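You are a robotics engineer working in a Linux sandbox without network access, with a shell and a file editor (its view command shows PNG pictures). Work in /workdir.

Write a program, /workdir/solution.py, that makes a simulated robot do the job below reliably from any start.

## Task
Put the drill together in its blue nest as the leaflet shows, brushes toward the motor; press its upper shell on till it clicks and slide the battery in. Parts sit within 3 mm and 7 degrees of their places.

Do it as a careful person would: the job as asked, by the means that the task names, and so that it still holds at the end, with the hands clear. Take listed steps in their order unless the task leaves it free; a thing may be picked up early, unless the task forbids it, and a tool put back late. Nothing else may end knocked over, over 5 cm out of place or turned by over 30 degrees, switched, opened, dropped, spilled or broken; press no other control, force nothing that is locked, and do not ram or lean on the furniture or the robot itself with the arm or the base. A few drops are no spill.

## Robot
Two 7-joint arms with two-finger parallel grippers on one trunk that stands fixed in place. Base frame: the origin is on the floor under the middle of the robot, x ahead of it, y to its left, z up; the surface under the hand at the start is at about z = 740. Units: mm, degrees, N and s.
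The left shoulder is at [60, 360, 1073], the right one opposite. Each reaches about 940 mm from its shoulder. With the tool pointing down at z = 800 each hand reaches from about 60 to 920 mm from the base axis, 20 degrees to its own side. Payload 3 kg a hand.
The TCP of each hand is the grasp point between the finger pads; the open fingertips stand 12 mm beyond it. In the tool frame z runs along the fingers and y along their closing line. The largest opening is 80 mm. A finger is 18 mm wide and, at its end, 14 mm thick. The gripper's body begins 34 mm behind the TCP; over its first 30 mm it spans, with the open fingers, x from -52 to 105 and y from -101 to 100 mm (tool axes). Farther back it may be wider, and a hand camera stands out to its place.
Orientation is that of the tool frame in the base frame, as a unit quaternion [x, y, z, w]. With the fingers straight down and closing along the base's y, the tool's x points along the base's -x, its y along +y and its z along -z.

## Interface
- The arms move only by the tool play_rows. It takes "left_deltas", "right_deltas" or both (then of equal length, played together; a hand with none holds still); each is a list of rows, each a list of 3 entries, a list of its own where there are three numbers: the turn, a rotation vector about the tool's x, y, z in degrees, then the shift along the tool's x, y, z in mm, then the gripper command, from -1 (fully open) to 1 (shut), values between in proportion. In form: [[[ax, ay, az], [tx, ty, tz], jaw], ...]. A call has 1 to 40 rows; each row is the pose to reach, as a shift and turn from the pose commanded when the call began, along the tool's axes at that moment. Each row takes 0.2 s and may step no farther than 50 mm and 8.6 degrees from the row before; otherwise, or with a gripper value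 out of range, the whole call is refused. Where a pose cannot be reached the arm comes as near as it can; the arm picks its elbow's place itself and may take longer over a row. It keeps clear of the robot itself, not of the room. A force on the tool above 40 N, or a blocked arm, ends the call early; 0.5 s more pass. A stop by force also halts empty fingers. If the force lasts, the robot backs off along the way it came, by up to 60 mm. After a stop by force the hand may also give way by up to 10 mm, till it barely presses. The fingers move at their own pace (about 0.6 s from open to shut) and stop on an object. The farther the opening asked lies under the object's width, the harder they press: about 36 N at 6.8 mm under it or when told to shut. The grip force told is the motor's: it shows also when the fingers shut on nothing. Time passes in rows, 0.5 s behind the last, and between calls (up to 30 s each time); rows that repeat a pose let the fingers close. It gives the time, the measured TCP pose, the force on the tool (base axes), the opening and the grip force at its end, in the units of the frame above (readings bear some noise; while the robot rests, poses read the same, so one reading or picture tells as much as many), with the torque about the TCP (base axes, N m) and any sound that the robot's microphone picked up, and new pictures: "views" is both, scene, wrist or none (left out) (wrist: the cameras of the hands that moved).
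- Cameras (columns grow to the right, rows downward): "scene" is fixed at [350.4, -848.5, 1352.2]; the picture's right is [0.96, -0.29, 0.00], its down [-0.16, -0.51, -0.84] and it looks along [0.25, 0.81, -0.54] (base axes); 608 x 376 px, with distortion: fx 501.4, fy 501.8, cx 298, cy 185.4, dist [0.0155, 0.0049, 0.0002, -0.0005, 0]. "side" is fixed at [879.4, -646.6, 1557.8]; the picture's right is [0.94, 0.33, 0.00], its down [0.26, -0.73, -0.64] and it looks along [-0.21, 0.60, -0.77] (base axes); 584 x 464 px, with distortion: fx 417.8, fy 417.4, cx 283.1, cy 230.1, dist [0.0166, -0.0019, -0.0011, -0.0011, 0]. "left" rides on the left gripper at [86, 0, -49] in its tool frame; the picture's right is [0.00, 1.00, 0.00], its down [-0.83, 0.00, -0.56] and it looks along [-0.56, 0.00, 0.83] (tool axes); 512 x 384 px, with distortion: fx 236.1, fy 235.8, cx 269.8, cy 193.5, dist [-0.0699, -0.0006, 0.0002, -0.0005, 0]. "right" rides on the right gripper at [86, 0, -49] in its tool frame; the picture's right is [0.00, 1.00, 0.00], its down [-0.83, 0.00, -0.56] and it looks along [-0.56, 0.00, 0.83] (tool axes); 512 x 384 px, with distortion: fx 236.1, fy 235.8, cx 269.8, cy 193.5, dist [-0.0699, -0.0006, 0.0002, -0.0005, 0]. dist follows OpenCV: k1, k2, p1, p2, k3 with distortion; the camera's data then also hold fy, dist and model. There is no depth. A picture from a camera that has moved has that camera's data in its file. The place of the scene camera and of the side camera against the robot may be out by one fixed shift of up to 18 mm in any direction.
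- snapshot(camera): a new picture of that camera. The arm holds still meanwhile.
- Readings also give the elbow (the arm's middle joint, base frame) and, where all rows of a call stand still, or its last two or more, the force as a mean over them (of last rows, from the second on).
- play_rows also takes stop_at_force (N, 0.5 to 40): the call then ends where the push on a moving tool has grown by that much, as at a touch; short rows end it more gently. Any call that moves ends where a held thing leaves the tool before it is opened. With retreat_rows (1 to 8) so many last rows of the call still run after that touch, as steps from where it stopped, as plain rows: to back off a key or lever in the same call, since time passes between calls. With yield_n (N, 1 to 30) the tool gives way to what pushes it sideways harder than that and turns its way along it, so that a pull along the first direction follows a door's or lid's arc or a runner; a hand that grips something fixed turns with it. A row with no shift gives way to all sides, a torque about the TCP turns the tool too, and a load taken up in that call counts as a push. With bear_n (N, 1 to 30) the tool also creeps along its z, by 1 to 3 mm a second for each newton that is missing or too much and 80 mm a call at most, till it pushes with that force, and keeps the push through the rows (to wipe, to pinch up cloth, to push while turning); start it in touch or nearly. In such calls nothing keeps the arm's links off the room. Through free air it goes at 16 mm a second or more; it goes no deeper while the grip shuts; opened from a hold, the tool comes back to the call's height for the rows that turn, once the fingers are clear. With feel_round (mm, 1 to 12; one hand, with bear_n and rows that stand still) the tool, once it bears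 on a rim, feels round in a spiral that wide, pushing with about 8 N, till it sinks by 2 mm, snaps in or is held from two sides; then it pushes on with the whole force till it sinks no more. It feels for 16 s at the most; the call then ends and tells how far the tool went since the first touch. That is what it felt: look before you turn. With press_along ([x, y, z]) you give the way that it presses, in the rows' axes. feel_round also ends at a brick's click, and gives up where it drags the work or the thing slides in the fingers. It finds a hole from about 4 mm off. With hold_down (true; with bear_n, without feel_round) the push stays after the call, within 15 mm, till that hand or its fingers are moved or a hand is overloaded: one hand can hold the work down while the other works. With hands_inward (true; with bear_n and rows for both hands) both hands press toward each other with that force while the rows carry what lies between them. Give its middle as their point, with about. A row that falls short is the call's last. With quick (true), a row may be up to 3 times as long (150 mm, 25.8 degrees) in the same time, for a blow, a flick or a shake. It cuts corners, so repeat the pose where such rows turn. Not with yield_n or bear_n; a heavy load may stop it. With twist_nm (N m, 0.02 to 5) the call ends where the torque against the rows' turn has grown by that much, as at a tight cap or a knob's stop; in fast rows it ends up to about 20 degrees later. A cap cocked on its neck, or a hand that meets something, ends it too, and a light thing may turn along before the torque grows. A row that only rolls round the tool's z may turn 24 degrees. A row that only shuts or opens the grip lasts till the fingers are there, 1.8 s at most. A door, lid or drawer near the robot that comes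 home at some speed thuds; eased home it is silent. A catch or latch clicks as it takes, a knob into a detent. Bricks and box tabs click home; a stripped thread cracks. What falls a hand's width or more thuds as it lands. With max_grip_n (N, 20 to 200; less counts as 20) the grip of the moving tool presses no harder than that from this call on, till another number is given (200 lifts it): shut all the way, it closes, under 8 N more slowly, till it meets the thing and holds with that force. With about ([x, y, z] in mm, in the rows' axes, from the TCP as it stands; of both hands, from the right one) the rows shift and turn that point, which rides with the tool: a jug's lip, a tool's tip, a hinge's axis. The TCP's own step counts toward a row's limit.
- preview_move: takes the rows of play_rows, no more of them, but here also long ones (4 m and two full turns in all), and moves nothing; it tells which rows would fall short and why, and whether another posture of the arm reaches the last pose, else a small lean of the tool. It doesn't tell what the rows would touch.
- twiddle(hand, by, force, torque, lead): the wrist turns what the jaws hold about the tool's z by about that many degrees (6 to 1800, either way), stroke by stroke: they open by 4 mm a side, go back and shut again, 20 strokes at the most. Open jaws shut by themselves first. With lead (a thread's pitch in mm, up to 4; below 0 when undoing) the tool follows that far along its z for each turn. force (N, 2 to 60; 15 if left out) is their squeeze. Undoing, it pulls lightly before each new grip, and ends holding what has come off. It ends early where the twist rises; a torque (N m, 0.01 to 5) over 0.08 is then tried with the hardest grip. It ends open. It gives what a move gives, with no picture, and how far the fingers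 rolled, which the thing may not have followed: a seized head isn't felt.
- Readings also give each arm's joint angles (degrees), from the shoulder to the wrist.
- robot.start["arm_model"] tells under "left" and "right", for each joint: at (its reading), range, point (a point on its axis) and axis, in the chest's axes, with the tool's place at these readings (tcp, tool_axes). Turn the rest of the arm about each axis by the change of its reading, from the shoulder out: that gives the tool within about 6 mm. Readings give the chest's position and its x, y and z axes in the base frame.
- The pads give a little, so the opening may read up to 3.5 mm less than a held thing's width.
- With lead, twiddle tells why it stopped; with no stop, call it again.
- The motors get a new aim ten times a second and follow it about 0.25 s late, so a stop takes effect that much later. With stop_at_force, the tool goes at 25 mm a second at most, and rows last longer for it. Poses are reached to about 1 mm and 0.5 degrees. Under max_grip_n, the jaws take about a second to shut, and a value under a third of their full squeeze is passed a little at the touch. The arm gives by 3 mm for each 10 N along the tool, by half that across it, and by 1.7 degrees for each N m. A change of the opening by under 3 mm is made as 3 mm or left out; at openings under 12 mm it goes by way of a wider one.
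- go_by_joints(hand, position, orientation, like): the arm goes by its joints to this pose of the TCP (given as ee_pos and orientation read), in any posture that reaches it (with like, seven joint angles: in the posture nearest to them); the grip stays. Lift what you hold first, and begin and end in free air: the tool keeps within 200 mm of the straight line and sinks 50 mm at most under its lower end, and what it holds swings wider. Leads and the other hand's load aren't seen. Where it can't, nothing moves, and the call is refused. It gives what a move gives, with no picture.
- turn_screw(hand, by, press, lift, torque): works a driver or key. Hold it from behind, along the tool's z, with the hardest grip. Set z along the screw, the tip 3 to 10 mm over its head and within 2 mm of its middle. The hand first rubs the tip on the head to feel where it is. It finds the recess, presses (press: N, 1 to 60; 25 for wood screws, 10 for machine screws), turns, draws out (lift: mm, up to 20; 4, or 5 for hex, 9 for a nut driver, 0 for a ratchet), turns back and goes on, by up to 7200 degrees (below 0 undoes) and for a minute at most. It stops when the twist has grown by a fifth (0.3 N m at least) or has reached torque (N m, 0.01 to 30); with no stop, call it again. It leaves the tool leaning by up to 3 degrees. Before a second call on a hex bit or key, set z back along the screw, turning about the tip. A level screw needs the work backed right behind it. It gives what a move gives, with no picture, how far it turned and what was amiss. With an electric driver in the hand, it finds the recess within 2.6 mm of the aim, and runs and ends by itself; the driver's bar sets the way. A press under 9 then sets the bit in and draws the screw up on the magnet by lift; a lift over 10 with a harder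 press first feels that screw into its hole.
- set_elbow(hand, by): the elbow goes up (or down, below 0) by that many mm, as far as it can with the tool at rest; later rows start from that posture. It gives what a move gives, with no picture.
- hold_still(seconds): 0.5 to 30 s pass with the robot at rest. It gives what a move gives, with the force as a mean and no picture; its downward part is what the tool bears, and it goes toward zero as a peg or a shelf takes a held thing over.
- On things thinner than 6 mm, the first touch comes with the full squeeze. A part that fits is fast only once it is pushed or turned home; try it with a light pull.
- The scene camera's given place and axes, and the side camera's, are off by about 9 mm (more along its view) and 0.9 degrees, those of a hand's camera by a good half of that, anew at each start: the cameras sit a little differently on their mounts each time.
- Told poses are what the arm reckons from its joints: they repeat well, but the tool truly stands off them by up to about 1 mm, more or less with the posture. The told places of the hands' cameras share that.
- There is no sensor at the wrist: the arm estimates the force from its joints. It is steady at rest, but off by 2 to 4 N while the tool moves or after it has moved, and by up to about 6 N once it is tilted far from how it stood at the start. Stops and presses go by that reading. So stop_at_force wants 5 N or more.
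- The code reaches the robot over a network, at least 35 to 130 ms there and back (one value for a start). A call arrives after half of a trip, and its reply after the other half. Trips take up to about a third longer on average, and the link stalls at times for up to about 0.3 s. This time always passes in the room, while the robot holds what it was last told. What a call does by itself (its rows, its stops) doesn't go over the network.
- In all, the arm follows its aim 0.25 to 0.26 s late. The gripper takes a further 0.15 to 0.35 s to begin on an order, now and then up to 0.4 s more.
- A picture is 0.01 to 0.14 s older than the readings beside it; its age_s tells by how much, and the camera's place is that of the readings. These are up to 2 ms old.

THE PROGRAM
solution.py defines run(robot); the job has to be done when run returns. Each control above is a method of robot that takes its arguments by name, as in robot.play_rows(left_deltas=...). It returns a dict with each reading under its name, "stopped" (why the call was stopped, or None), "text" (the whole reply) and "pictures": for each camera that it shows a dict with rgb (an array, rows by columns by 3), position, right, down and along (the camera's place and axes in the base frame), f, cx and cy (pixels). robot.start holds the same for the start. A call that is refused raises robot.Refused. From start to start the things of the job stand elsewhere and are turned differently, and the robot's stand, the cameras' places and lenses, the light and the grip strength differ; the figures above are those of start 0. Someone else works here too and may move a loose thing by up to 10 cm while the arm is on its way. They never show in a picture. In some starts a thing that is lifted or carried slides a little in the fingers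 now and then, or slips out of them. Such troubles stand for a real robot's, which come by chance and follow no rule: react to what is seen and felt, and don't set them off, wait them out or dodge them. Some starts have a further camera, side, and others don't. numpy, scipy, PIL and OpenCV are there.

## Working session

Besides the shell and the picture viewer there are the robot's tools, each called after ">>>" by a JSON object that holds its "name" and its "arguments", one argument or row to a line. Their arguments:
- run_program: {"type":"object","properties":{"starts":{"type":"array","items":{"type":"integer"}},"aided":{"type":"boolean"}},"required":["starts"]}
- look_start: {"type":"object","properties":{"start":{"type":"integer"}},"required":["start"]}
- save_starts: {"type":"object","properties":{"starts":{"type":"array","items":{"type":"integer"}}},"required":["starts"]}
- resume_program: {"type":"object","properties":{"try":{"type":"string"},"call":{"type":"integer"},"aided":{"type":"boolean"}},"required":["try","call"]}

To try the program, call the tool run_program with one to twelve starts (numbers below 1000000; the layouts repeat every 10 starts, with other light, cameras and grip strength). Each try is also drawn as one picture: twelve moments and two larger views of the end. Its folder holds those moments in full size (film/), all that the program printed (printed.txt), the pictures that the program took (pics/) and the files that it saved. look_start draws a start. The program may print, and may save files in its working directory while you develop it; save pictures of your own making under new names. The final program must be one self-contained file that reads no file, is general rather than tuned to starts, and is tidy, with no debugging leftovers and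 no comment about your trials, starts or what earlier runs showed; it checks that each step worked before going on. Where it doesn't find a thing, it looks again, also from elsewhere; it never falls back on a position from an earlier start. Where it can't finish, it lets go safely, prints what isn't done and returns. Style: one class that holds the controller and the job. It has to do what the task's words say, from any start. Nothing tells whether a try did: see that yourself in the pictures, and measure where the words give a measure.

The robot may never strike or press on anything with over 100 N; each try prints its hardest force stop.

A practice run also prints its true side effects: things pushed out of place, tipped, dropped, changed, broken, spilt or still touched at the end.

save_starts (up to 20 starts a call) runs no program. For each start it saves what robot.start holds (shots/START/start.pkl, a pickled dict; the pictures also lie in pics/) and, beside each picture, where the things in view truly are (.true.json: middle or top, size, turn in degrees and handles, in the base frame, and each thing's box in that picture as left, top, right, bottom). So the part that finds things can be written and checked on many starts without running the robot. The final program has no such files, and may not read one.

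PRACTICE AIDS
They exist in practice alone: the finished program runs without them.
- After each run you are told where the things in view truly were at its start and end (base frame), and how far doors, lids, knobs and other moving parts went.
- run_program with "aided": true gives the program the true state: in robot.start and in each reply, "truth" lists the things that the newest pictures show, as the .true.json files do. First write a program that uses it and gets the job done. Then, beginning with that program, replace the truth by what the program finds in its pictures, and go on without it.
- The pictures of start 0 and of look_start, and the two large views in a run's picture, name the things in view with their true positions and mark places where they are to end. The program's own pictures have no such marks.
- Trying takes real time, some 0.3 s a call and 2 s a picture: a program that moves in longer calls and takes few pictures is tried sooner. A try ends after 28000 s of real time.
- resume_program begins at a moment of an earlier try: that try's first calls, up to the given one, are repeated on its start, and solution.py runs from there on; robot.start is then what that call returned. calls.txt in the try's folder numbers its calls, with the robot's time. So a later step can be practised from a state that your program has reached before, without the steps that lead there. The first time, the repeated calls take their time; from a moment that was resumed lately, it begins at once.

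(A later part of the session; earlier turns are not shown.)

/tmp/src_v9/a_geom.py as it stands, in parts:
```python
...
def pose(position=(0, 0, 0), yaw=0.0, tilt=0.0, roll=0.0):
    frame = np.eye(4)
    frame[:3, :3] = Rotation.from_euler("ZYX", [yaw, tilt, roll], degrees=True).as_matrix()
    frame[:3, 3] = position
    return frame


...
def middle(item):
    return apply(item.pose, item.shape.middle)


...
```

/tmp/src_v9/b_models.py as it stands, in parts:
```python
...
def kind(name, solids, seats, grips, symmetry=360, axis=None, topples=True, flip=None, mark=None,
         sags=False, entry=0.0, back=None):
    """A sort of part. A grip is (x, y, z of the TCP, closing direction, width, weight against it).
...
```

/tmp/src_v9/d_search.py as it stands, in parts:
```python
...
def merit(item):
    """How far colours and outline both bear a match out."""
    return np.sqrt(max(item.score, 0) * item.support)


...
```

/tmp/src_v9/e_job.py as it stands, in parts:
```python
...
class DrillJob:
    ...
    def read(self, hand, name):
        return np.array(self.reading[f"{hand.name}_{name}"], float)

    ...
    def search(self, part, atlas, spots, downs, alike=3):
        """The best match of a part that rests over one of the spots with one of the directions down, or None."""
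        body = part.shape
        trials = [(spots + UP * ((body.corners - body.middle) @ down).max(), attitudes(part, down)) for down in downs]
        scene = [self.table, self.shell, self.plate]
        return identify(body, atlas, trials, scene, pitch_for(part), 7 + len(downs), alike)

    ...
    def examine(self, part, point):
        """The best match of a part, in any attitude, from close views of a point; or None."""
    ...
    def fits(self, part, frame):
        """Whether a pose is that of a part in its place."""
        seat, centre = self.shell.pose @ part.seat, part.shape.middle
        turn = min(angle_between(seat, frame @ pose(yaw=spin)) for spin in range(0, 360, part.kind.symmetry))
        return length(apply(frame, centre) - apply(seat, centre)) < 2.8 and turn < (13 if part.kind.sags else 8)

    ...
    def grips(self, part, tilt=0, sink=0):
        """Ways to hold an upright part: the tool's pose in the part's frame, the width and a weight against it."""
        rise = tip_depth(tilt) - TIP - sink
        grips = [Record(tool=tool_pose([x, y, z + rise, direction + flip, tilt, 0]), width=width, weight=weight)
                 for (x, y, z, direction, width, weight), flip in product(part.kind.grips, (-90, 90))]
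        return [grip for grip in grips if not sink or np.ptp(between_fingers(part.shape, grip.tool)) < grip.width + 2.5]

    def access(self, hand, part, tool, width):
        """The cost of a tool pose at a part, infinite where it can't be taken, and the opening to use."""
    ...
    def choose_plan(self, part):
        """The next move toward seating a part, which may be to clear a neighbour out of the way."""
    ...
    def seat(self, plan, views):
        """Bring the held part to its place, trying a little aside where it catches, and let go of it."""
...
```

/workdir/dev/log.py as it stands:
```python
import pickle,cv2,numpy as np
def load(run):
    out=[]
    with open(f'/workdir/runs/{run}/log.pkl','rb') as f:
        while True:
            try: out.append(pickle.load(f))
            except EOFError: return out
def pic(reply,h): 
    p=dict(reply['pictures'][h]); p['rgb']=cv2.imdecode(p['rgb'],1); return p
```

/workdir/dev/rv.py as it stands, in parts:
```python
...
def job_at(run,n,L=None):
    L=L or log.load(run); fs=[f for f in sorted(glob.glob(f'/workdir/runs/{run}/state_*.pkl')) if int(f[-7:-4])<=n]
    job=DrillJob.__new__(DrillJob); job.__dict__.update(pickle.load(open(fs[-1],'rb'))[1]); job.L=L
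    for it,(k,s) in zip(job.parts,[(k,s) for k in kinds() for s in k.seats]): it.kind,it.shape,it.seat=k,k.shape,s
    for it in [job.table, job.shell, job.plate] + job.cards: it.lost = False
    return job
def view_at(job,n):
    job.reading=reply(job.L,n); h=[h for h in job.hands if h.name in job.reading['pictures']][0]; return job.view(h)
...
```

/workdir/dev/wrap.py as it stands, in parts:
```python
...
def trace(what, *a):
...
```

```bash
cd /workdir; cut -c1-240 runs/050_start120/trace.txt | sed -n 200,403p | grep -v "^#[0-9]*   \. " ; grep -n "stopped in" runs/050_start120/trace.txt | cut -c1-220 | tail -16
```

```text
#159 found brush holder ('[396 -130 800]', 81, 0.23)
#159 EXAMINED brush holder [396 -130 800] up [0.00 0.00 1.00] yaw 81 score 0.22 truth [([396.0, -130.0, 800.0], 82.0, 0)] cpu 233
#174 note parked right [4.00 10.20 -1.30 74.60 0.20 95.00 2.60] None
#188 note parked left [0.70 10.30 2.40 74.30 -0.50 95.30 3.30] None
#191 found brush holder ('[396 -130 800]', 81, 0.26)
#191 EXAMINED brush holder [396 -130 800] up [0.00 0.00 1.00] yaw 81 score 0.26 truth [([396.0, -130.0, 800.0], 82.0, 0)] cpu 269
#192 PLAN brush holder right cost 4 at [398 -130 814 -9 -0 -0] w 12 25   cpu 283 t 581
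#193   fit shell support 0.00 delta [0.13 0.06 0.16 0.00 0.00 0.01]
#194   recognise brush holder [0.26, 0.08, 0.15, 0.08] newest 0.26 shares [1.00]
#195   recognise brush holder [0.26, 0.08, 0.16, 0.04] newest 0.27 shares [1.00 1.00]
#196   recognise brush holder [0.3, 0.11, 0.21, 0.07] newest 0.39 shares [1.00 1.00 1.00]
#196   fit before grip support 0.00 delta [-1.52 -1.95 1.57 -0.04 -0.35 0.25]
#200   fit in hand support 0.00 delta [0.02 -0.01 -0.03 -0.11 -0.05 -0.12]
#201   fit in hand support 0.00 delta [0.04 0.01 -0.09 0.00 -0.08 0.00]
#201   fit shell support 0.00 delta [0.02 -0.08 -0.08 0.00 0.00 -0.03]
#204 note over [0.01 0.17 16.25 0.34 -0.23 -0.32]
#205 note down brush holder [0.21 -0.33 0.25 0.34 -0.23 -0.32]
#209   fit seated brush holder support 0.53 delta [0.17 -0.35 0.50 0.02 0.01 -0.50]
#210 PLAN dust filter right cost 5 at [786 -43 768 158 24 -0] w 7 20  to [440 60 767 158 24 0] cpu 286 t 648
#211   recognise dust filter [0.63, -0.18] newest 0.63 shares [1.00]
#212   recognise dust filter [0.53, -0.13] newest 0.44 shares [1.00 1.00]
#213   recognise dust filter [0.51, -0.1] newest 0.46 shares [1.00 1.00 1.00]
#213   fit before grip support 0.00 delta [1.39 0.71 0.50 0.22 0.43 0.01]
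#222 PLAN dust filter right cost 1 at [440 60 767 68 0 0] w 30 43   cpu 289 t 677
#223   fit shell support 0.00 delta [-0.18 -0.06 0.23 0.00 0.00 0.13]
#224   recognise dust filter [0.46, -0.07] newest 0.46 shares [1.00]
#225   recognise dust filter [0.61, -0.06] newest 0.76 shares [1.00 1.00]
Setback: the fingers met something on the way to the dust filter.
#227 PLAN dust filter right cost 7 at [440 62 768 67 -0 0] w 30 43   cpu 289 t 688
#228   fit shell support 0.00 delta [-0.03 0.15 0.06 0.00 0.00 -0.05]
#229   recognise dust filter [0.41, -0.04] newest 0.41 shares [1.00]
#230   recognise dust filter [0.58, -0.03] newest 0.75 shares [1.00 1.00]
Setback: the fingers met something on the way to the dust filter.
#232 PLAN dust filter right cost 13 at [440 62 768 68 -0 0] w 30 43   cpu 291 t 699
#233   fit shell support 0.00 delta [0.08 -0.06 -0.25 0.00 0.00 0.02]
#234   recognise dust filter [0.38, -0.09] newest 0.38 shares [1.00]
#235   recognise dust filter [0.54, -0.06] newest 0.74 shares [1.00 1.00]
Setback: the fingers met something on the way to the dust filter.
#237 PLAN dust filter right cost 19 at [440 62 768 67 -0 0] w 30 43   cpu 292 t 710
#238   fit shell support 0.00 delta [-0.21 0.18 0.20 0.00 0.00 0.03]
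#239   recognise dust filter [0.45, -0.1] newest 0.45 shares [1.00]
#240   recognise dust filter [0.6, -0.04] newest 0.75 shares [1.00 1.00]
Setback: the fingers met something on the way to the dust filter.
#242 PLAN dust filter right cost 25 at [440 62 768 68 -0 0] w 30 43   cpu 293 t 720
#243   fit shell support 0.00 delta [-0.00 -0.25 0.08 0.00 0.00 0.01]
#244   recognise dust filter [0.45, -0.07] newest 0.45 shares [1.00]
#245   recognise dust filter [0.59, -0.1] newest 0.73 shares [1.00 1.00]
Setback: the fingers met something on the way to the dust filter.
#247 PLAN dust filter right cost 31 at [440 62 768 67 -0 0] w 30 43   cpu 294 t 731
#248   fit shell support 0.00 delta [0.31 -0.11 -0.12 0.00 0.00 -0.02]
#249   recognise dust filter [0.48, -0.09] newest 0.48 shares [1.00]
#250   recognise dust filter [0.62, -0.1] newest 0.77 shares [1.00 1.00]
Setback: the fingers met something on the way to the dust filter.
#252 PLAN dust filter right cost 37 at [440 62 768 68 -0 0] w 30 43   cpu 295 t 742
#253   fit shell support 0.00 delta [0.16 0.09 0.17 0.00 0.00 0.06]
#254   recognise dust filter [0.41, -0.07] newest 0.41 shares [1.00]
#255   recognise dust filter [0.6, -0.08] newest 0.78 shares [1.00 1.00]
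Setback: the fingers met something on the way to the dust filter.
#257 PLAN dust filter right cost 43 at [440 62 768 67 -0 0] w 30 43   cpu 296 t 752
#258   fit shell support 0.00 delta [-0.34 0.00 -0.24 0.00 0.00 -0.12]
#259   recognise dust filter [0.44, -0.06] newest 0.44 shares [1.00]
#260   recognise dust filter [0.57, -0.02] newest 0.76 shares [1.00 1.00]
Setback: the fingers met something on the way to the dust filter.
#262 PLAN dust filter right cost 49 at [440 62 768 68 -0 0] w 30 43   cpu 297 t 763
#263   fit shell support 0.00 delta [0.09 0.33 0.13 0.00 0.00 0.01]
#264   recognise dust filter [0.43, -0.07] newest 0.43 shares [1.00]
#265   recognise dust filter [0.58, -0.11] newest 0.75 shares [1.00 1.00]
Setback: the fingers met something on the way to the dust filter.
#267 PLAN dust filter right cost 55 at [440 62 768 67 -0 0] w 30 43   cpu 298 t 774
#268   fit shell support 0.00 delta [-0.14 0.24 -0.10 0.00 0.00 0.02]
#269   recognise dust filter [0.44, -0.09] newest 0.44 shares [1.00]
#270   recognise dust filter [0.57, -0.04] newest 0.69 shares [1.00 1.00]
Setback: the fingers met something on the way to the dust filter.
#272 PLAN dust filter right cost 61 at [440 62 768 67 -0 0] w 30 43   cpu 299 t 785
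#273   fit shell support 0.00 delta [0.00 -0.37 -0.13 0.00 0.00 0.01]
#274   recognise dust filter [0.42, -0.05] newest 0.42 shares [1.00]
#275   recognise dust filter [0.57, -0.03] newest 0.74 shares [1.00 1.00]
Setback: the fingers met something on the way to the dust filter.
#277 PLAN dust filter right cost 67 at [440 62 767 68 -0 0] w 30 43   cpu 300 t 795
#278   fit shell support 0.00 delta [-0.00 -0.01 0.10 0.00 0.00 0.05]
#279   recognise dust filter [0.48, -0.07] newest 0.48 shares [1.00]
#280   recognise dust filter [0.58, -0.06] newest 0.76 shares [1.00 1.00]
Setback: the fingers met something on the way to the dust filter.
#282 PLAN dust filter right cost 73 at [440 62 768 68 -0 0] w 30 43   cpu 301 t 806
#283   fit shell support 0.00 delta [0.20 0.10 -0.03 0.00 0.00 -0.07]
#284   recognise dust filter [0.49, -0.06] newest 0.49 shares [1.00]
#285   recognise dust filter [0.57, -0.03] newest 0.71 shares [1.00 1.00]
Setback: the fingers met something on the way to the dust filter.
#288 note parked right [4.40 10.40 -1.90 74.20 0.40 95.30 2.60] None
Not done: the dust filter is not in its place; the reversing lever is not in its place; the work light is not in its place; the speed slide is not in its place; the belt clip is not in its place; the motor is not in its place; the gear unit
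123:#96   . l [461.4 59.1 775.5] miss [-1.7 1.7 -5.7 -0.1 0.1 -0.2] F [-0.3 -0.2 0.6] gap 10.7 32.1 {'stop_at_force': 6} stopped in row 8 (left hand): touch
181:#140   . r [398.7 -117.9 803.0] miss [2.6 -1.5 -0.5 -0.1 0.1 -0.0] F [-1.8 -1.6 3.3] gap 12.3 32.3 {'stop_at_force': 6} stopped in row 11 (right hand): touch
280:#218   . r [437.9 62.7 767.8] miss [-0.6 -1.7 -4.4 -0.1 -0.2 0.1] F [-0.6 -0.9 1.9] gap 6.2 31.9 {'stop_at_force': 6} stopped in row 11 (right hand): touch
291:#226   . r [440.4 60.6 773.4] miss [1.1 -1.0 -5.6 0.1 -0.1 -0.2] F [0.3 1.4 2.6] gap 43.3 0.1 {'stop_at_force': 7} stopped in row 6 (right hand): touch
300:#231   . r [440.6 63.4 773.3] miss [-1.7 0.0 -5.5 0.1 0.1 -0.2] F [0.0 0.1 3.4] gap 43.3 0.0 {'stop_at_force': 7} stopped in row 6 (right hand): touch
309:#236   . r [440.5 62.4 773.5] miss [-0.6 -0.4 -5.9 0.1 0.1 -0.2] F [0.0 0.2 0.6] gap 43.3 0.1 {'stop_at_force': 7} stopped in row 6 (right hand): touch
318:#241   . r [440.0 61.3 773.4] miss [0.4 -0.2 -5.3 -0.2 0.0 0.4] F [1.4 0.9 2.4] gap 43.3 0.1 {'stop_at_force': 7} stopped in row 6 (right hand): touch
327:#246   . r [440.7 62.6 773.3] miss [-0.9 -0.5 -5.4 0.1 -0.1 0.1] F [-1.8 -0.2 2.7] gap 43.3 0.1 {'stop_at_force': 7} stopped in row 6 (right hand): touch
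336:#251   . r [440.2 61.4 773.2] miss [0.3 -0.4 -5.4 0.3 -0.2 0.0] F [0.2 0.8 1.5] gap 43.3 0.1 {'stop_at_force': 7} stopped in row 6 (right hand): touch
345:#256   . r [440.5 63.1 773.4] miss [-1.3 0.0 -5.8 0.1 0.1 -0.0] F [-1.8 -0.7 3.3] gap 43.3 0.6 {'stop_at_force': 7} stopped in row 6 (right hand): touch
354:#261   . r [440.2 62.3 773.3] miss [-0.3 0.1 -5.6 0.1 0.1 0.2] F [-1.4 0.0 0.6] gap 43.3 0.0 {'stop_at_force': 7} stopped in row 5 (right hand): touch
363:#266   . r [439.7 61.7 773.5] miss [0.4 0.1 -5.7 -0.0 -0.2 -0.1] F [0.0 1.6 0.9] gap 43.3 0.0 {'stop_at_force': 7} stopped in row 6 (right hand): touch
372:#271   . r [440.9 62.6 773.7] miss [-1.0 -0.6 -5.7 -0.2 -0.1 -0.1] F [-0.7 0.2 2.2] gap 43.3 0.1 {'stop_at_force': 7} stopped in row 6 (right hand): touch
381:#276   . r [440.6 62.1 773.4] miss [-0.2 -0.6 -6.1 0.1 -0.2 0.1] F [-2.7 0.9 4.3] gap 43.3 0.0 {'stop_at_force': 7} stopped in row 5 (right hand): touch
390:#281   . r [440.2 62.1 773.6] miss [-0.3 -0.3 -6.0 -0.1 0.2 -0.1] F [-1.4 -0.4 2.3] gap 43.3 0.0 {'stop_at_force': 7} stopped in row 5 (right hand): touch
399:#286   . r [439.9 62.8 773.3] miss [-0.5 0.4 -5.7 0.2 0.1 0.3] F [0.4 -2.0 2.3] gap 43.3 0.1 {'stop_at_force': 7} stopped in row 6 (right hand): touch
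```

```bash
cd /workdir; ls runs/050_start120/pics | tail -70 | tr '\n' ' '; sed -n 222,228p runs/050_start120/calls.txt | cut -c1-200; cat dev/exp_one.py; cat dev/build.py
```

```text
285_right.json 285_right.png 286_right.json 286_right.png 287_right.json 287_right.png 289_right.json 289_right.png 290_right.json 290_right.png 291_right.json 291_right.png 292_right.json 292_right.png 294_right.json 294_right.png 295_right.json 295_right.png 296_right.json 296_right.png 297_right.json 297_right.png 300_right.json 300_right.png 301_right.json 301_right.png 302_right.json 302_right.png 303_right.json 303_right.png 305_right.json 305_right.png 306_right.json 306_right.png 307_right.json 307_right.png 308_right.json 308_right.png 310_right.json 310_right.png 311_right.json 311_right.png 312_right.json 312_right.png 313_right.json 313_right.png 315_right.json 315_right.png 316_right.json 316_right.png 317_right.json 317_right.png 319_right.json 319_right.png 321_right.json 321_right.png 322_right.json 322_right.png 323_right.json 323_right.png 324_right.json 324_right.png 326_right.json 326_right.png 327_right.json 327_right.png 328_right.json 328_right.png 329_right.json 329_right.png 222 677.2 s preview_move
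223 680.6 s play_rows
224 684.2 s play_rows
225 686.0 s play_rows
226 688.1 s play_rows
227 688.2 s preview_move
228 691.5 s play_rows
def experiment(job):
    job.reading = job.robot.start
    for h in job.hands: h.aim = job.tool(h)
    p = next(p for p in job.parts if not p.home); p.failed = []
    for _ in range(7):
        p.tries += 1
        job.attempt(job.advance, p)
        if p.home: break
    print('The drill', p.kind.name, p.home); judge(job)
import sys,glob,re
src='\n'.join(open(f).read() for f in sorted(glob.glob('/workdir/src/[a-e]_*.py')))
if len(sys.argv)>1 and sys.argv[1]=='final':
    src=''.join(l for l in src.splitlines(True) if not l.rstrip().endswith('# dev'))
else:
    src+=open('/workdir/dev/wrap.py').read()+'RESUME = %r\n'%(sys.argv[1] if len(sys.argv)>1 and sys.argv[1]!='-' else None)
if len(sys.argv)>2: src+=open(sys.argv[2]).read()
open('/workdir/solution.py','w').write(src); compile(src,'solution.py','exec'); print(len(src.splitlines()),'lines')
```

View /workdir/runs/050_start120/film.png

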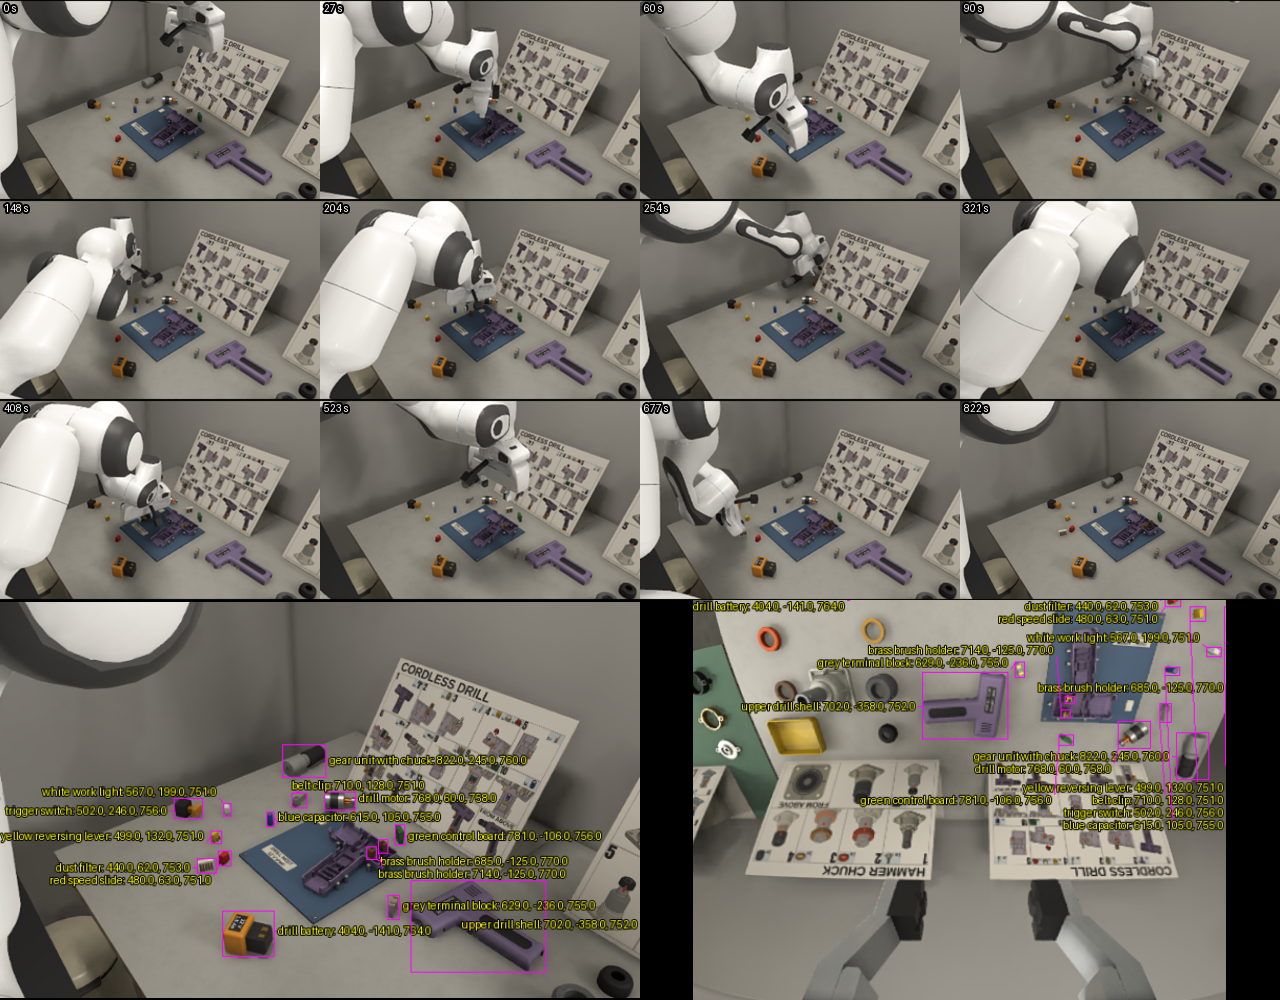

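```bash
cd /workdir; ls -la --time-style=full-iso runs/050_start125 | tail -20; cut -c1-200 runs/050_start125/trace.txt | tail -40; cat runs/050_start125/printed.txt | tail; ls -la --time-style=full-iso runs/050_start12[0-4]/printed.txt
```

```text
-rw-r--r--   1 agent agent     9271 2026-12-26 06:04:51.975158300 +0000 tile_568_133.jpg
-rw-r--r--   1 agent agent     8565 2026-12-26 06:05:07.741959973 +0000 tile_575_134.jpg
-rw-r--r--   1 agent agent     9573 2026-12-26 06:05:07.757743658 +0000 tile_575_135.jpg
-rw-r--r--   1 agent agent    11343 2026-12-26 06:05:14.664762032 +0000 tile_579_136.jpg
-rw-r--r--   1 agent agent    11062 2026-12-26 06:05:16.399021132 +0000 tile_580_137.jpg
-rw-r--r--   1 agent agent    11655 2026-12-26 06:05:27.669992918 +0000 tile_592_138.jpg
-rw-r--r--   1 agent agent    10881 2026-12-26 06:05:27.708475965 +0000 tile_592_139.jpg
-rw-r--r--   1 agent agent    13385 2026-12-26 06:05:40.461839724 +0000 tile_599_140.jpg
-rw-r--r--   1 agent agent    12719 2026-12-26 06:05:40.518691591 +0000 tile_599_141.jpg
-rw-r--r--   1 agent agent    12960 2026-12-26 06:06:07.252495124 +0000 tile_609_142.jpg
-rw-r--r--   1 agent agent    11696 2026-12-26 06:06:07.271416904 +0000 tile_609_143.jpg
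-rw-r--r--   1 agent agent    13254 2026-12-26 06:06:23.280429778 +0000 tile_614_144.jpg
-rw-r--r--   1 agent agent    12968 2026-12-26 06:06:23.295664433 +0000 tile_614_145.jpg
-rw-r--r--   1 agent agent    13226 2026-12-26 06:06:29.066485128 +0000 tile_617_146.jpg
-rw-r--r--   1 agent agent    13403 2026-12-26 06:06:30.792878442 +0000 tile_618_147.jpg
-rw-r--r--   1 agent agent    13802 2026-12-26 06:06:42.671506978 +0000 tile_630_148.jpg
-rw-r--r--   1 agent agent    14636 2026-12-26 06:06:42.698565571 +0000 tile_630_149.jpg
-rw-r--r--   1 agent agent    11281 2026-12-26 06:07:17.549306414 +0000 tile_644_150.jpg
-rw-r--r--   1 agent agent    12348 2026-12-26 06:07:17.563275154 +0000 tile_644_151.jpg
-rw-r--r--   1 agent agent    85478 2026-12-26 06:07:17.528495124 +0000 trace.txt
#617   fit in hand support 0.00 delta [0.04 -0.00 0.07 0.15 -0.06 0.04]
#618   . r [640.6 -99.8 816.6] miss [-0.3 -0.6 -0.5 0.1 0.1 -0.2] F [-1.4 -0.1 1.3] gap 25.0 33.0  
#618   fit in hand support 0.00 delta [0.06 -0.18 -0.09 -0.02 -0.09 -0.04]
#618   fit shell support 0.00 delta [0.01 0.01 -0.01 0.00 0.00 0.07]
#619   . r [640.6 -99.7 814.0] miss [-0.3 -0.6 -0.9 0.1 0.1 -0.2] F [-1.6 -0.6 1.4] gap 25.0 33.1  
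#620   . r [640.6 -99.7 813.9] miss [-0.5 -1.0 -1.2 0.1 0.1 -0.2] F [-1.7 -0.8 1.2] gap 25.0 33.0  
#621   . r [639.6 -99.2 813.9] miss [0.3 -0.8 -1.6 0.1 0.1 -0.2] F [-1.5 0.0 0.4] gap 25.0 33.5  
#622   . r [640.4 -98.1 812.7] miss [-0.2 0.2 -0.8 0.1 0.1 -0.2] F [-1.2 -0.6 0.7] gap 25.0 33.1  
#623   . r [640.5 -99.8 812.5] miss [-0.3 -0.8 -1.0 0.1 0.1 -0.2] F [-1.9 0.6 0.4] gap 25.0 32.5  
#624   . r [640.5 -99.6 812.6] miss [-0.4 -1.1 -1.5 0.1 0.1 -0.2] F [-2.0 0.5 0.5] gap 25.0 33.2  
#625   . r [640.1 -98.1 811.4] miss [-0.3 0.1 -0.7 0.1 0.1 -0.2] F [-2.5 0.1 0.1] gap 25.0 32.9  
#625 note over [-1.04 0.01 19.28 -0.12 -0.10 0.18]
#626   . r [640.3 -98.6 792.2] miss [-0.4 -0.4 -2.3 0.1 0.2 -0.2] F [-0.1 -1.0 1.9] gap 25.0 32.9 {'stop_at_force': 9} 
#626 note down trigger switch [-0.52 0.05 0.08 -0.24 -0.09 0.18]
#627   . r [640.3 -98.7 793.4] miss [-0.4 -0.5 -1.2 0.1 0.1 -0.2] F [0.2 -0.5 -1.3] gap 25.0 33.2  
#628   . r [640.3 -98.7 793.5] miss [-0.4 -0.5 -1.3 0.1 0.1 -0.2] F [0.2 -0.4 -0.9] gap 38.7 0.1  
#629   . r [640.0 -99.0 821.0] miss [-0.1 -0.8 -0.8 0.1 0.1 -0.2] F [-1.5 -0.9 -1.0] gap 38.7 0.0  
#630   . r [698.9 -88.0 835.6] miss [0.0 -0.1 -0.9 0.1 0.1 -0.2] F [-0.9 1.2 1.3] gap 38.7 0.0  
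#630   fit seated trigger switch support 0.41 delta [0.19 -0.63 1.46 -0.61 -1.06 0.07]
JUDGE gear un [1.1 -0.0 0.0] y0 t0 | motor [0.9 0.1 0.0] y1 t90 | brush h [4.0 1.7 -0.1] y-7 t54 | brush h [4.1 -1.5 1.9] y9 t39 | dust fi [1.2 0.1 0.0] y0 t0 | speed s [0.9 0.2 0.1] y0 t0 | work li [
#632 PLAN upper shell right cost 4 at [651 -395 755 -80 0 -0] w 50 63   cpu 549 t 1886
#633   . r [698.8 -88.0 835.6] miss [0.1 -0.1 -0.9 0.1 0.1 -0.2] F [-1.0 1.3 1.4] gap 38.7 0.1  
#634   . r [635.8 -25.7 855.8] miss [-0.4 -0.5 -0.8 -0.1 -0.2 -0.1] F [0.5 0.6 -0.5] gap 80.0 0.1  
#635   . r [635.9 -85.4 855.9] miss [0.2 -0.2 -0.9 0.3 -0.2 -0.0] F [-1.3 1.2 0.2] gap 80.0 0.0  
#636   . r [606.6 -85.5 856.0] miss [0.6 0.4 -1.0 -0.3 0.0 -0.0] F [-1.7 0.5 0.5] gap 80.0 0.0  
#636   fit shell support 0.00 delta [-0.03 -0.10 0.19 0.00 0.00 0.08]
#636   fit seated brush holder support 0.25 delta [-0.50 1.96 -0.49 7.62 4.57 3.23]
#637   . r [606.6 -85.4 856.0] miss [0.6 0.3 -1.0 -0.3 0.0 0.1] F [-1.7 0.5 0.6] gap 80.0 0.1  
#638   . r [713.6 -66.7 840.6] miss [-0.4 -0.5 -0.6 0.1 -0.0 -0.3] F [-2.5 0.2 0.1] gap 80.0 0.1  
#639   . r [683.7 -126.9 840.9] miss [0.1 -0.8 -0.9 0.2 -0.1 -0.1] F [-0.6 0.0 1.4] gap 80.0 0.2  
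#640   . r [683.9 -156.1 841.6] miss [0.0 -0.3 -1.6 -0.1 0.1 -0.3] F [1.3 0.4 1.6] gap 80.0 0.1  
#640   fit shell support 0.00 delta [0.19 0.11 -0.24 0.00 0.00 -0.07]
#640   fit seated brush holder support 0.27 delta [-1.43 -0.76 0.13 -1.08 3.37 2.94]
Setback: the brush holder does not sit in its place.
#641   . r [684.0 -156.1 841.7] miss [0.0 -0.4 -1.7 -0.1 0.1 -0.3] F [1.4 0.3 1.4] gap 80.0 0.1  
#642   . r [744.2 -96.0 835.8] miss [0.0 0.6 -0.8 0.3 -0.1 -0.1] F [-1.7 -0.9 0.4] gap 80.0 0.1  
#643   . r [684.0 -126.5 836.4] miss [-0.4 -0.2 -1.4 0.1 0.1 -0.3] F [-2.0 0.7 -0.7] gap 80.0 0.1  
#644   . r [684.4 -156.2 836.0] miss [-0.0 -0.8 -1.0 0.0 -0.2 -0.1] F [-0.7 1.0 1.9] gap 80.0 0.2  
#644 found brush holder ('[682 -131 773]', -80, 0.41)
#644 EXAMINED brush holder [682 -131 773] up [-0.59 0.23 0.77] yaw -80 score 0.41 truth [([714.0, -129.0, 770.0], 83.0, 54), ([682.0, -129.0, 772.0], -81.0, 39)] cpu 562
-rw-r--r-- 1 agent agent 986 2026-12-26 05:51:51.916495124 +0000 runs/050_start120/printed.txt
-rw-r--r-- 1 agent agent 444 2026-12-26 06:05:57.024495124 +0000 runs/050_start121/printed.txt
-rw-r--r-- 1 agent agent 431 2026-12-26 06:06:16.856495124 +0000 runs/050_start122/printed.txt
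-rw-r--r-- 1 agent agent 614 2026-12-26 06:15:48.912495124 +0000 runs/050_start123/printed.txt
-rw-r--r-- 1 agent agent 424 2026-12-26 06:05:17.612495124 +0000 runs/050_start124/printed.txt
```

```bash
cd /workdir; cat dev/wrap.py; cat dev/exp_slip.py
```

```text
# ================================================================ development only
import pickle, time, os, sys, traceback
np.set_printoptions(suppress=True, linewidth=200, precision=1)
DEV = Record(calls=0, tiles=[], t0=time.time(), quiet=False, pics=0, offline=False, time=0, truth={})
def _f(v, n=1): return '[' + ' '.join(('%.' + str(n) + 'f') % x for x in np.ravel(v)) + ']'
def _rgb(v): return np.clip(v.image[:, :, ::-1] * 150, 0, 255).astype(np.uint8)
def _overlay(it, v, scene, text, n=200, dots=True):
    c = middle(it); half = max(it.shape.radius * 1.15, 26)
    d = unit(c - v.pose[:3, 3]); r = unit(np.cross(v.pose[:3, 1], d)); dn = np.cross(d, r); g = np.mgrid[-1:1:n * 1j, -1:1:n * 1j] * half
    im = cv2.remap(_rgb(v), project(v, c + g[1][..., None] * r + g[0][..., None] * dn).astype(np.float32), None, cv2.INTER_CUBIC)
    if dots:
        e = outline(it, v.pose[:3, 3], [it] + scene + v.near); q = e.points - v.pose[:3, 3]; q = q / (q @ d)[:, None] * length(c - v.pose[:3, 3])
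        for a, b in zip(q @ r, q @ dn): cv2.circle(im, (int((a / half + 1) * (n - 1) * 2), int((b / half + 1) * (n - 1) * 2)), 2, (0, 255, 0), -1, cv2.LINE_AA, 2)
    cv2.putText(im, text, (2, 12), 0, .4, (0, 0, 255), 1)
    return im
def _tile(it, views, job, text):
    for v in views:
        cv2.imwrite('tile_%03d_%03d.jpg' % (DEV.calls, DEV.pics), _overlay(it, v, [o for o in job.around(it) if o.shape is not it.shape], '%d %s' % (DEV.calls, text))); DEV.pics += 1
def trace(what, *a):
    p = lambda *x: print('#%d' % DEV.calls, *x, flush=True)
    if what == 'play':
        hand, options, miss, r = a; n = hand.name
        extra = r['text'] if DEV.text else ''
        sound = ['HEARD ' + str(r['heard'])] if r.get('heard') else []
        p('  .', n[0], _f(r[n + '_ee_pos']), 'miss', _f(miss), 'F', _f(r[n + '_ft_force']), 'gap', r[n + '_finger_gap'], r[n + '_grasp_force'], options or '', (r['stopped'] or '').split('; the commanded')[0].replace('the force on the tool changed by as much as was asked', 'touch'), *sound, *[k + ': ' + str(r[k])[:150] for k in r if 'reach' in k or 'short' in k])
    elif what == 'calib':
        hand, job, support, shift = a
        p('calib', hand.name, 'shift', _f(shift), 'support %.2f' % support, _f(six(hand.camera @ inverse(hand.mount))), 'nest', _f(job.shell.pose[:3, 3]), '%.2f' % heading(job.shell.pose), 'cpu %.0f' % time.process_time())
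    elif what == 'found':
        part, it = a
        p('found', part.kind.name, it and (_f(middle(it), 0), round(heading(it.pose)), round(it.score, 2)))
    elif what == 'examined':
        part, it, views, job = a
        if it:
            p('EXAMINED', part.kind.name, _f(middle(it), 0), 'up', _f(it.pose[2, :3], 2), 'yaw %.0f score %.2f' % (heading(it.pose), it.score), 'truth', [(t['centre'], t['yaw'], t['tilt']) for n, t in DEV.truth.values() if NAMES.get(t['name']) == part.kind.name and n > DEV.calls - 6], 'cpu %.0f' % time.process_time())
            _tile(it, views[:2], job, 'examined')
    elif what == 'recognise':
        part, found, newest, shares = a
        p('  recognise', part.kind.name, [it and round(it.score, 2) for it in found], 'newest', newest and round(newest, 2), 'shares', _f(shares, 2))
    elif what == 'fit':
        tag, it, views, fit, job, delta = a
        p('  fit', tag, 'support %.2f' % fit, 'delta', _f(delta, 2))
        if tag != 'shell' and len(views) < 3: _tile(it, views, job, tag)
    elif what == 'plan':
        plan, job = a
        p('PLAN', plan.part.kind.name, plan.hand.name, 'cost %.0f' % plan.cost, 'at', _f(job.stance(plan.hand, plan.start @ plan.reach), 0), 'w %.0f %.0f' % (plan.grip.width, plan.gap), plan.base.kind.name if plan.base else '', '' if plan.final else 'to ' + _f(job.stance(plan.hand, plan.goal @ plan.grip.tool), 0), 'cpu %.0f t %.0f' % (time.process_time(), DEV.time))
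    elif what == 'checkpoint':
        job = a[0]
        if job.parts[-3].home: judge(job)
        robot, job.robot = job.robot, None
        for it in job.parts: it.shape.templates.clear()
        for h in job.hands: h.__dict__.pop('first_view', None)
        marks = [it.kind.mark for it in job.parts]
        for it in job.parts: it.kind.mark = None
        pickle.dump((DEV.calls, job.__dict__), open('state_%03d.pkl' % DEV.calls, 'wb')); job.robot = robot
        for it, m in zip(job.parts, marks): it.kind.mark = m
    else:
        p(what, *[_f(x, 2) if isinstance(x, np.ndarray) else x for x in a])
DEV.text = False
class Logged:
    def __init__(self, robot):
        self.robot, self.start, self.Refused = robot, robot.start, robot.Refused
        self.file = open('log.pkl', 'wb'); self.keep('start', {}, robot.start)
    def keep(self, name, args, reply):
        reply = dict(reply)
        reply['pictures'] = {k: dict(v, rgb=cv2.imencode('.png', v['rgb'])[1]) for k, v in (reply.get('pictures') or {}).items()}
        pickle.dump((DEV.calls, name, args, reply), self.file); self.file.flush()
    def __getattr__(self, name):
        def call(**args):
            DEV.calls += 1
            reply = getattr(self.robot, name)(**args); DEV.time = reply.get('time', DEV.time)
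            for t in reply.get('truth') or []:
                if ('lever' in t['name'] or 'clip' in t['name']) and t['tilt'] != DEV.truth.get(t['name'] + '0', (0, {'tilt': 0}))[1]['tilt']: print('#%d TILT' % DEV.calls, t['name'], t['tilt'], 't', DEV.time)
            for t in reply.get('truth') or []: DEV.truth[t['name'] + str(int(t['centre'][0] > 700) * ('brush' in t['name']))] = (DEV.calls, t)
            self.keep(name, args, reply); return reply
        return call
def truths(*names):
    for k, (n, t) in DEV.truth.items():
        if not names or any(x in k for x in names): print('#%d truth' % n, k, t['centre'], 'yaw', t['yaw'], 'tilt', t['tilt'], t['foot_top_z'])
def run(robot):
    if not RESUME: job = DrillJob(Logged(robot))
    else:
        job = DrillJob.__new__(DrillJob); job.robot = Logged(robot)
        DEV.calls, state = pickle.load(open(RESUME, 'rb')); state.pop('robot'); job.__dict__.update(state)
        for it, fresh in zip(job.parts, [Record(kind=k, seat=s) for k in kinds() for s in k.seats]): it.kind, it.shape, it.seat, it.tries = fresh.kind, fresh.kind.shape, fresh.seat, 0
        for it in [job.table, job.shell, job.plate] + job.cards: it.lost = False
        job.survey = lambda: None
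    real, sys.stdout = sys.stdout, open('trace.txt', 'w')
    try: experiment(job) if 'experiment' in globals() else job.run()
    finally: sys.stdout.flush(); sys.stdout = real
    print(*[l for l in open('trace.txt') if l.startswith(('Setback', 'Not done', 'The drill'))][-8:], sep='', end='')
    print('cpu %.0f real %.0f robot %.0f calls %d' % (time.process_time(), time.time() - DEV.t0, DEV.time, DEV.calls))
NAMES={'brass brush holder':'brush holder','dust filter':'dust filter','yellow reversing lever':'reversing lever','white work light':'work light','red speed slide':'speed slide','belt clip':'belt clip','drill motor':'motor','gear unit with chuck':'gear unit','grey terminal block':'terminal block','green control board':'control board','blue capacitor':'capacitor','trigger switch':'trigger switch','upper drill shell':'upper shell','drill battery':'battery'}
def judge(job, tag='JUDGE'):
    if not job.robot.start.get('truth'): return
    T = job.robot.robot.snapshot(camera='scene')['truth']; DEV.calls += 1
    top = [t for t in T if t['name'] == 'lower drill shell'] or [t for t in T if t['name'] == 'upper drill shell' and job.lid.home]
    if not top: return
    S = pose((*top[0]['centre'][:2], TABLE), top[0]['yaw'] * .5 + heading(job.shell.pose) * .5) @ pose((*-job.lid.shape.middle[:2], 0)); out = []
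    for t in T:
        c = [(apply(inverse(S), t['centre']) - apply(p.seat, p.shape.middle), p) for p in job.parts if p.kind.name == NAMES.get(t['name']) and p.home]
        if c:
            e, p = min(c, key=lambda x: length(x[0])); s = p.kind.symmetry
            out.append('%s %s y%.0f t%s' % (p.kind.name[:7], _f(e), (t['yaw'] - heading(S @ p.seat) + s / 2) % s - s / 2, t['tilt']))
    print(tag, ' | '.join(out))
def experiment(job):
    rng = np.random.default_rng(int(abs(job.read(job.hands[0], 'ee_pos')).sum() * 10))
    pick, play, state = DrillJob.pick, DrillJob.play, Record(armed=False, done=set())
    def my_pick(self, plan):
        pick(self, plan)
        if id(plan.part) not in state.done and plan.final:
            state.done.add(id(plan.part)); state.armed = rng.random() < 0.65
    def my_play(self, hand, tools, look=False, **options):
        if not (state.armed and hand.load): return play(self, hand, tools, look, **options)
        state.armed = False
        k = int(rng.integers(1, max(2, min(len(tools) - 1, 14))))
        rows = self.rows(hand, tools[:k + 2]); R = rows[hand.name + '_deltas']
        for r in R[k:]: r[2] = max(-1, 1 - (hand.load.width + 9) / 40)
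        print('#%d INJECT' % DEV.calls, hand.load.kind.name, 'row', k, _f(tools[k][:3, 3], 0))
        self.robot.play_rows(views='none', **rows); hand.aim = tools[:k + 2][-1]
        play(self, hand, [hand.aim] * 6)
        raise RuntimeError('the injected drop did not happen')
    DrillJob.pick, DrillJob.play = my_pick, my_play
    job.run()
```

```bash
cd /workdir; ls runs/050_start125/state_*; cat dev/rv.py; grep -n "INJECT\|Setback\|JUDGE" runs/050_start125/trace.txt | cut -c1-260; tail -3 runs/050_start125/calls.txt; ps aux --sort=-%cpu | head -5 | cut -c1-200
```

```text
runs/050_start125/state_043.pkl
runs/050_start125/state_120.pkl
runs/050_start125/state_151.pkl
runs/050_start125/state_174.pkl
runs/050_start125/state_241.pkl
runs/050_start125/state_320.pkl
runs/050_start125/state_340.pkl
runs/050_start125/state_364.pkl
runs/050_start125/state_429.pkl
runs/050_start125/state_446.pkl
runs/050_start125/state_532.pkl
runs/050_start125/state_553.pkl
runs/050_start125/state_592.pkl
runs/050_start125/state_631.pkl
# views of a logged run, with the state's calibration
import sys,pickle,glob,time; sys.path.insert(0,'/workdir/dev')
for f in sorted(glob.glob('/workdir/src/[a-e]_*.py')): exec(open(f).read())
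exec(open('/workdir/dev/wrap.py').read())
import log
np.set_printoptions(suppress=True,linewidth=170,precision=2)
def sheet(ims,n,name='m'):
    ims=list(ims)+[ims[0]*0]*(-len(ims)%n); cv2.imwrite(f'/workdir/pics/{name}.png',np.vstack([np.hstack(ims[i:i+n]) for i in range(0,len(ims),n)]))
def reply(L,n):
    r=dict([e for e in L if e[0]==n][0][3]); r['pictures']={h:log.pic(r,h) for h in r['pictures']}; return r
def job_at(run,n,L=None):
    L=L or log.load(run); fs=[f for f in sorted(glob.glob(f'/workdir/runs/{run}/state_*.pkl')) if int(f[-7:-4])<=n]
    job=DrillJob.__new__(DrillJob); job.__dict__.update(pickle.load(open(fs[-1],'rb'))[1]); job.L=L
    for it,(k,s) in zip(job.parts,[(k,s) for k in kinds() for s in k.seats]): it.kind,it.shape,it.seat=k,k.shape,s
    for it in [job.table, job.shell, job.plate] + job.cards: it.lost = False
    return job
def view_at(job,n):
    job.reading=reply(job.L,n); h=[h for h in job.hands if h.name in job.reading['pictures']][0]; return job.view(h)
def crop(v,c,half,its=(),scene=(),n=400,gain=1.0,text=''):
    d=unit(c-v.pose[:3,3]); r=unit(np.cross(v.pose[:3,1],d)); dn=np.cross(d,r); g=np.mgrid[-1:1:n*1j,-1:1:n*1j]*half
    im=cv2.remap(np.clip(v.image[:,:,::-1]*150*gain,0,255).astype(np.uint8),project(v,c+g[1][...,None]*r+g[0][...,None]*dn).astype(np.float32),None,cv2.INTER_CUBIC)
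    for it in its:
        q=outline(it,v.pose[:3,3],list(its)+list(scene)+v.near).points-v.pose[:3,3]; q=q/(q@d)[:,None]*length(c-v.pose[:3,3])
        for a,b in zip(q@r,q@dn): cv2.circle(im,(int((a/half+1)*(n-1)*2),int((b/half+1)*(n-1)*2)),3,(0,255,0),-1,cv2.LINE_AA,2)
    cv2.putText(im,str(text),(2,12),0,.45,(0,0,255),1); return im
60:#52 INJECT brush holder row 3 [710 82 832]
62:Setback: the brush holder slipped out of the fingers.
249:#182 INJECT reversing lever row 8 [494 -11 832]
252:Setback: the reversing lever slipped out of the fingers.
375:#263 INJECT work light row 13 [671 -34 832]
377:Setback: the work light slipped out of the fingers.
537:#373 INJECT motor row 10 [713 -83 832]
540:Setback: the motor slipped out of the fingers.
660:#456 INJECT terminal block row 1 [757 -164 818]
662:Setback: the terminal block slipped out of the fingers.
728:Setback: something holds the left hand back.
739:Setback: something holds the left hand back.
750:Setback: something holds the left hand back.
828:#562 INJECT capacitor row 8 [739 23 835]
830:Setback: the capacitor slipped out of the fingers.
888:#603 INJECT trigger switch row 7 [591 57 835]
890:Setback: the trigger switch slipped out of the fingers.
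929:JUDGE gear un [1.1 -0.0 0.0] y0 t0 | motor [0.9 0.1 0.0] y1 t90 | brush h [4.0 1.7 -0.1] y-7 t54 | brush h [4.1 -1.5 1.9] y9 t39 | dust fi [1.2 0.1 0.0] y0 t0 | speed s [0.9 0.2 0.1] y0 t0 | work li [1.0 0.8 0.1] y0 t0 | reversi [0.1 0.5 -0.9] y0 t7 | belt
943:Setback: the brush holder does not sit in its place.
USER       PID %CPU %MEM    VSZ   RSS TTY      STAT START   TIME COMMAND
agent     4689 33.3  0.1   7112  4224 ?        R    08:52   0:00 ps aux --sort=-%cpu
root        51  0.6  0.0      0     0 ?        S    Dec25   7:03 [kswapd0]
root      4184  0.5  0.0      0     0 ?        I    05:31   1:10 [kdamond.0]tail: cannot open 'runs/050_start125/calls.txt' for reading: No such file or directory
```

```bash
cd /workdir; export OMP_NUM_THREADS=1 OPENBLAS_NUM_THREADS=1; cat > dev/t60.py <<'E'
exec(open('/workdir/dev/rv.py').read())
import faulthandler; faulthandler.dump_traceback_later(200, exit=True)
job=job_at('050_start125',644)
vs=[view_at(job,n) for n in (642,643,644)]
part=[p for p in job.parts if p.kind.name=='brush holder'][0]
print([ (middle(p),p.home) for p in job.parts[:2]])
part.home=False; part.lost=True
job.look_round=lambda *a,**k: vs
t=time.time(); f=job.examine(part,middle(part)); print('examine',time.time()-t, merit(f))
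part.pose=f.pose; part.lost=False; print(job.fits(part,part.pose))
job.in_reach=lambda p: True
t=time.time()
try:
    p=job.choose_plan(part); print(p.part.kind.name,p.final)
except RuntimeError as e: print(e)
print('plan',time.time()-t)
E
mkdir -p /tmp/w && cd /tmp/w && timeout 400 python3 /workdir/dev/t60.py 2>&1 | tail -30
```

```text
[(array([ 683.63, -126.07,  770.1 ]), np.True_), (array([ 712.43, -126.11,  770.1 ]), np.True_)]
#0 found brush holder ('[679 -131 773]', -81, 0.4)
#0 EXAMINED brush holder [679 -131 773] up [-0.59 -0.23 -0.78] yaw -81 score 0.40 truth [] cpu 15
Timeout (0:03:20)!
Thread 0x00007f2082916780 (most recent call first):
  <invalid frame>
```

```bash
cd /workdir; export OMP_NUM_THREADS=1 OPENBLAS_NUM_THREADS=1; cat > dev/t61.py <<'E'
exec(open('/workdir/dev/rv.py').read())
job=job_at('050_start125',644)
part=job.parts[0]; part.home=False
e=job.shell.pose@part.seat@part.kind.entry
print([(h.name,job.access(h,part,e@g.tool,g.width)) for h in job.hands for g in job.grips(part)])
E
(cd /tmp/w; timeout 100 python3 /workdir/dev/t61.py)
python3 - <<'E'
import glob,re
out=[]
for f in glob.glob('/workdir/runs/0[3-5]*/trace.txt'):
    last=None;lastn=None;prev=''
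    for l in open(f):
        m=re.search(r'cpu (\d+)',l)
        if m:
            c=int(m.group(1))
            if 'PLAN' in l and last is not None and 'calib' not in prev: out.append((c-last,f[14:27],l[:110].strip(),prev[:40].strip()))
            last=c; prev=l
out.sort(reverse=True)
print(len(out))
for o in out[:22]: print(o)
E
head -20 src/a_geom.py
```

```text
[('right', (inf, None)), ('right', (inf, None)), ('right', (inf, None)), ('right', (inf, None)), ('left', (inf, None)), ('left', (inf, None)), ('left', (inf, None)), ('left', (inf, None))]
1410
(102, '040_start84/t', '#296 PLAN belt clip right cost 13 at [654 -151 775 104 23 8] w 40 59  to [440 -3 759 85 23 0] cpu 481 t 885', '#295 EXAMINED belt clip [654 -149 761] u')
(93, '040_start83/t', '#100 PLAN motor right cost 0 at [775 -135 767 15 -0 0] w 36 49  to [430 -63 767 15 0 0] cpu 264 t 259', '#99 EXAMINED dust filter [701 -91 759] u')
(86, '041_start88/t', '#477 PLAN belt clip left cost 15 at [574 -116 775 -81 23 8] w 40 61  to [440 1 760 -100 29 -0] cpu 497 t 1477', '#474 EXAMINED belt clip [574 -118 761] u')
(82, '041_start87/t', '#168 PLAN brush holder right cost 27 at [703 4 774 191 32 14] w 24 43  to [461 -0 765 164 31 0] cpu 425 t 706', '#162 PLAN brush holder left cost 26 at [')
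(63, '040_start85/t', '#158 PLAN terminal block right cost 0 at [757 -164 770 23 0 -0] w 9 22  to [440 -40 770 23 0 0] cpu 323 t 490', '#157 EXAMINED dust filter [699 -93 758]')
(57, '035_start55/t', '#517 PLAN capacitor left cost 17 at [645 -102 783 -143 23 8] w 9 25  to [464 4 763 -160 8 8] cpu 729 t 1656', '#514 EXAMINED capacitor [645 -102 766] u')
(56, '047_start113/', '#75 PLAN motor right cost 0 at [776 -135 767 15 -0 0] w 36 49  to [430 -63 767 15 0 0] cpu 198 t 249', '#74 EXAMINED brush holder [702 -100 757]')
(55, '035_start55/t', '#504 PLAN capacitor right cost 16 at [643 -100 785 29 -23 -8] w 6 22  to [466 4 764 11 -3 -8] cpu 652 t 1588', '#501 EXAMINED capacitor [643 -100 766] u')
(54, '050_start123/', '#408 PLAN control board right cost 21 at [609 -100 782 9 -23 -8] w 26 46  to [435 -39 759 -11 -24 -0] cpu 458', '#407 EXAMINED control board [614 -100 76')
(53, '050_start123/', '#418 PLAN control board right cost 18 at [625 -108 780 170 33 -12] w 26 46  to [445 -39 757 191 35 0] cpu 529', '#417 EXAMINED control board [620 -109 76')
(53, '041_start89/t', '#117 PLAN terminal block right cost 3 at [751 -23 770 9 -0 -0] w 26 39  to [440 -60 770 9 0 0] cpu 162 t 326', '#116 EXAMINED brush holder [701 -94 754]')
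(51, '047_start115/', '#244 PLAN work light left cost 37 at [701 -50 772 29 33 -12] w 15 28  to [463 3 762 51 35 0] cpu 448 t 855', '#241 EXAMINED work light [698 -54 756] u')
(51, '035_start55/t', '#582 PLAN capacitor right cost 17 at [645 -101 784 39 -23 -8] w 9 25  to [464 4 763 22 -8 -8] cpu 971 t 1965', '#581 EXAMINED capacitor [645 -101 766] u')
(50, '041_start87/t', '#162 PLAN brush holder left cost 26 at [701 2 774 -173 22 8] w 24 39  to [459 0 764 -196 20 0] cpu 343 t 657', '#156 PLAN brush holder right cost 26 at')
(48, '035_start55/t', '#619 PLAN capacitor right cost 25 at [635 -103 783 185 -23 8] w 7 22 upper shell to [644 -311 790 199 -40 10]', '#616 EXAMINED capacitor [644 -99 766] up')
(47, '041_start95/t', '#567 PLAN capacitor right cost 10 at [782 -83 755 23 0 0] w 13 32 upper shell to [640 -309 779 -4 -0 -8] cpu 5', '#566 EXAMINED capacitor [789 -77 746] up')
(44, '041_start88/t', '#507 PLAN belt clip left cost 19 at [585 -110 777 -91 12 -0] w 37 56  to [441 -2 762 -91 11 -0] cpu 579 t 1617', '#504 EXAMINED belt clip [584 -108 761] u')
(43, '050_start123/', '#450 PLAN control board right cost 20 at [618 -99 782 164 -19 14] w 26 58  to [440 -40 759 112 -24 0] cpu 918', '#449 EXAMINED control board [618 -99 767')
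(41, '047_start115/', '#258 PLAN work light right cost 27 at [699 -60 771 13 23 -8] w 21 38  to [456 -2 762 33 24 0] cpu 498 t 926', '#255 EXAMINED work light [703 -57 755] u')
(36, '041_start87/t', '#138 PLAN brush holder left cost 20 at [700 2 774 -173 22 8] w 24 39  to [458 0 764 -196 23 0] cpu 192 t 464', '#132 PLAN brush holder right cost 21 at')
(36, '041_start87/t', '#132 PLAN brush holder right cost 21 at [700 4 774 187 22 8] w 24 39  to [458 0 764 164 23 0] cpu 156 t 415', '#129 EXAMINED brush holder [702 1 757] u')
(35, '041_start87/t', '#144 PLAN brush holder right cost 21 at [702 3 774 191 32 14] w 24 43  to [461 -0 764 164 33 0] cpu 227 t 512', '#138 PLAN brush holder left cost 20 at [')
"""Assemble the cordless drill in its nest.

Every part is a small model of convex solids. The hand cameras find the parts by
fitting these models to their pictures; the same models serve to plan free grips.
Lengths are in mm, angles in degrees, poses are 4 x 4 matrices.
"""
from itertools import chain, islice, product
from types import SimpleNamespace as Record

import cv2
import numpy as np
from scipy.spatial import ConvexHull
from scipy.spatial.transform import Rotation

TABLE = 740.0
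UP = np.array([0, 0, 1.0])


# ---------------------------------------------------------------- poses
```

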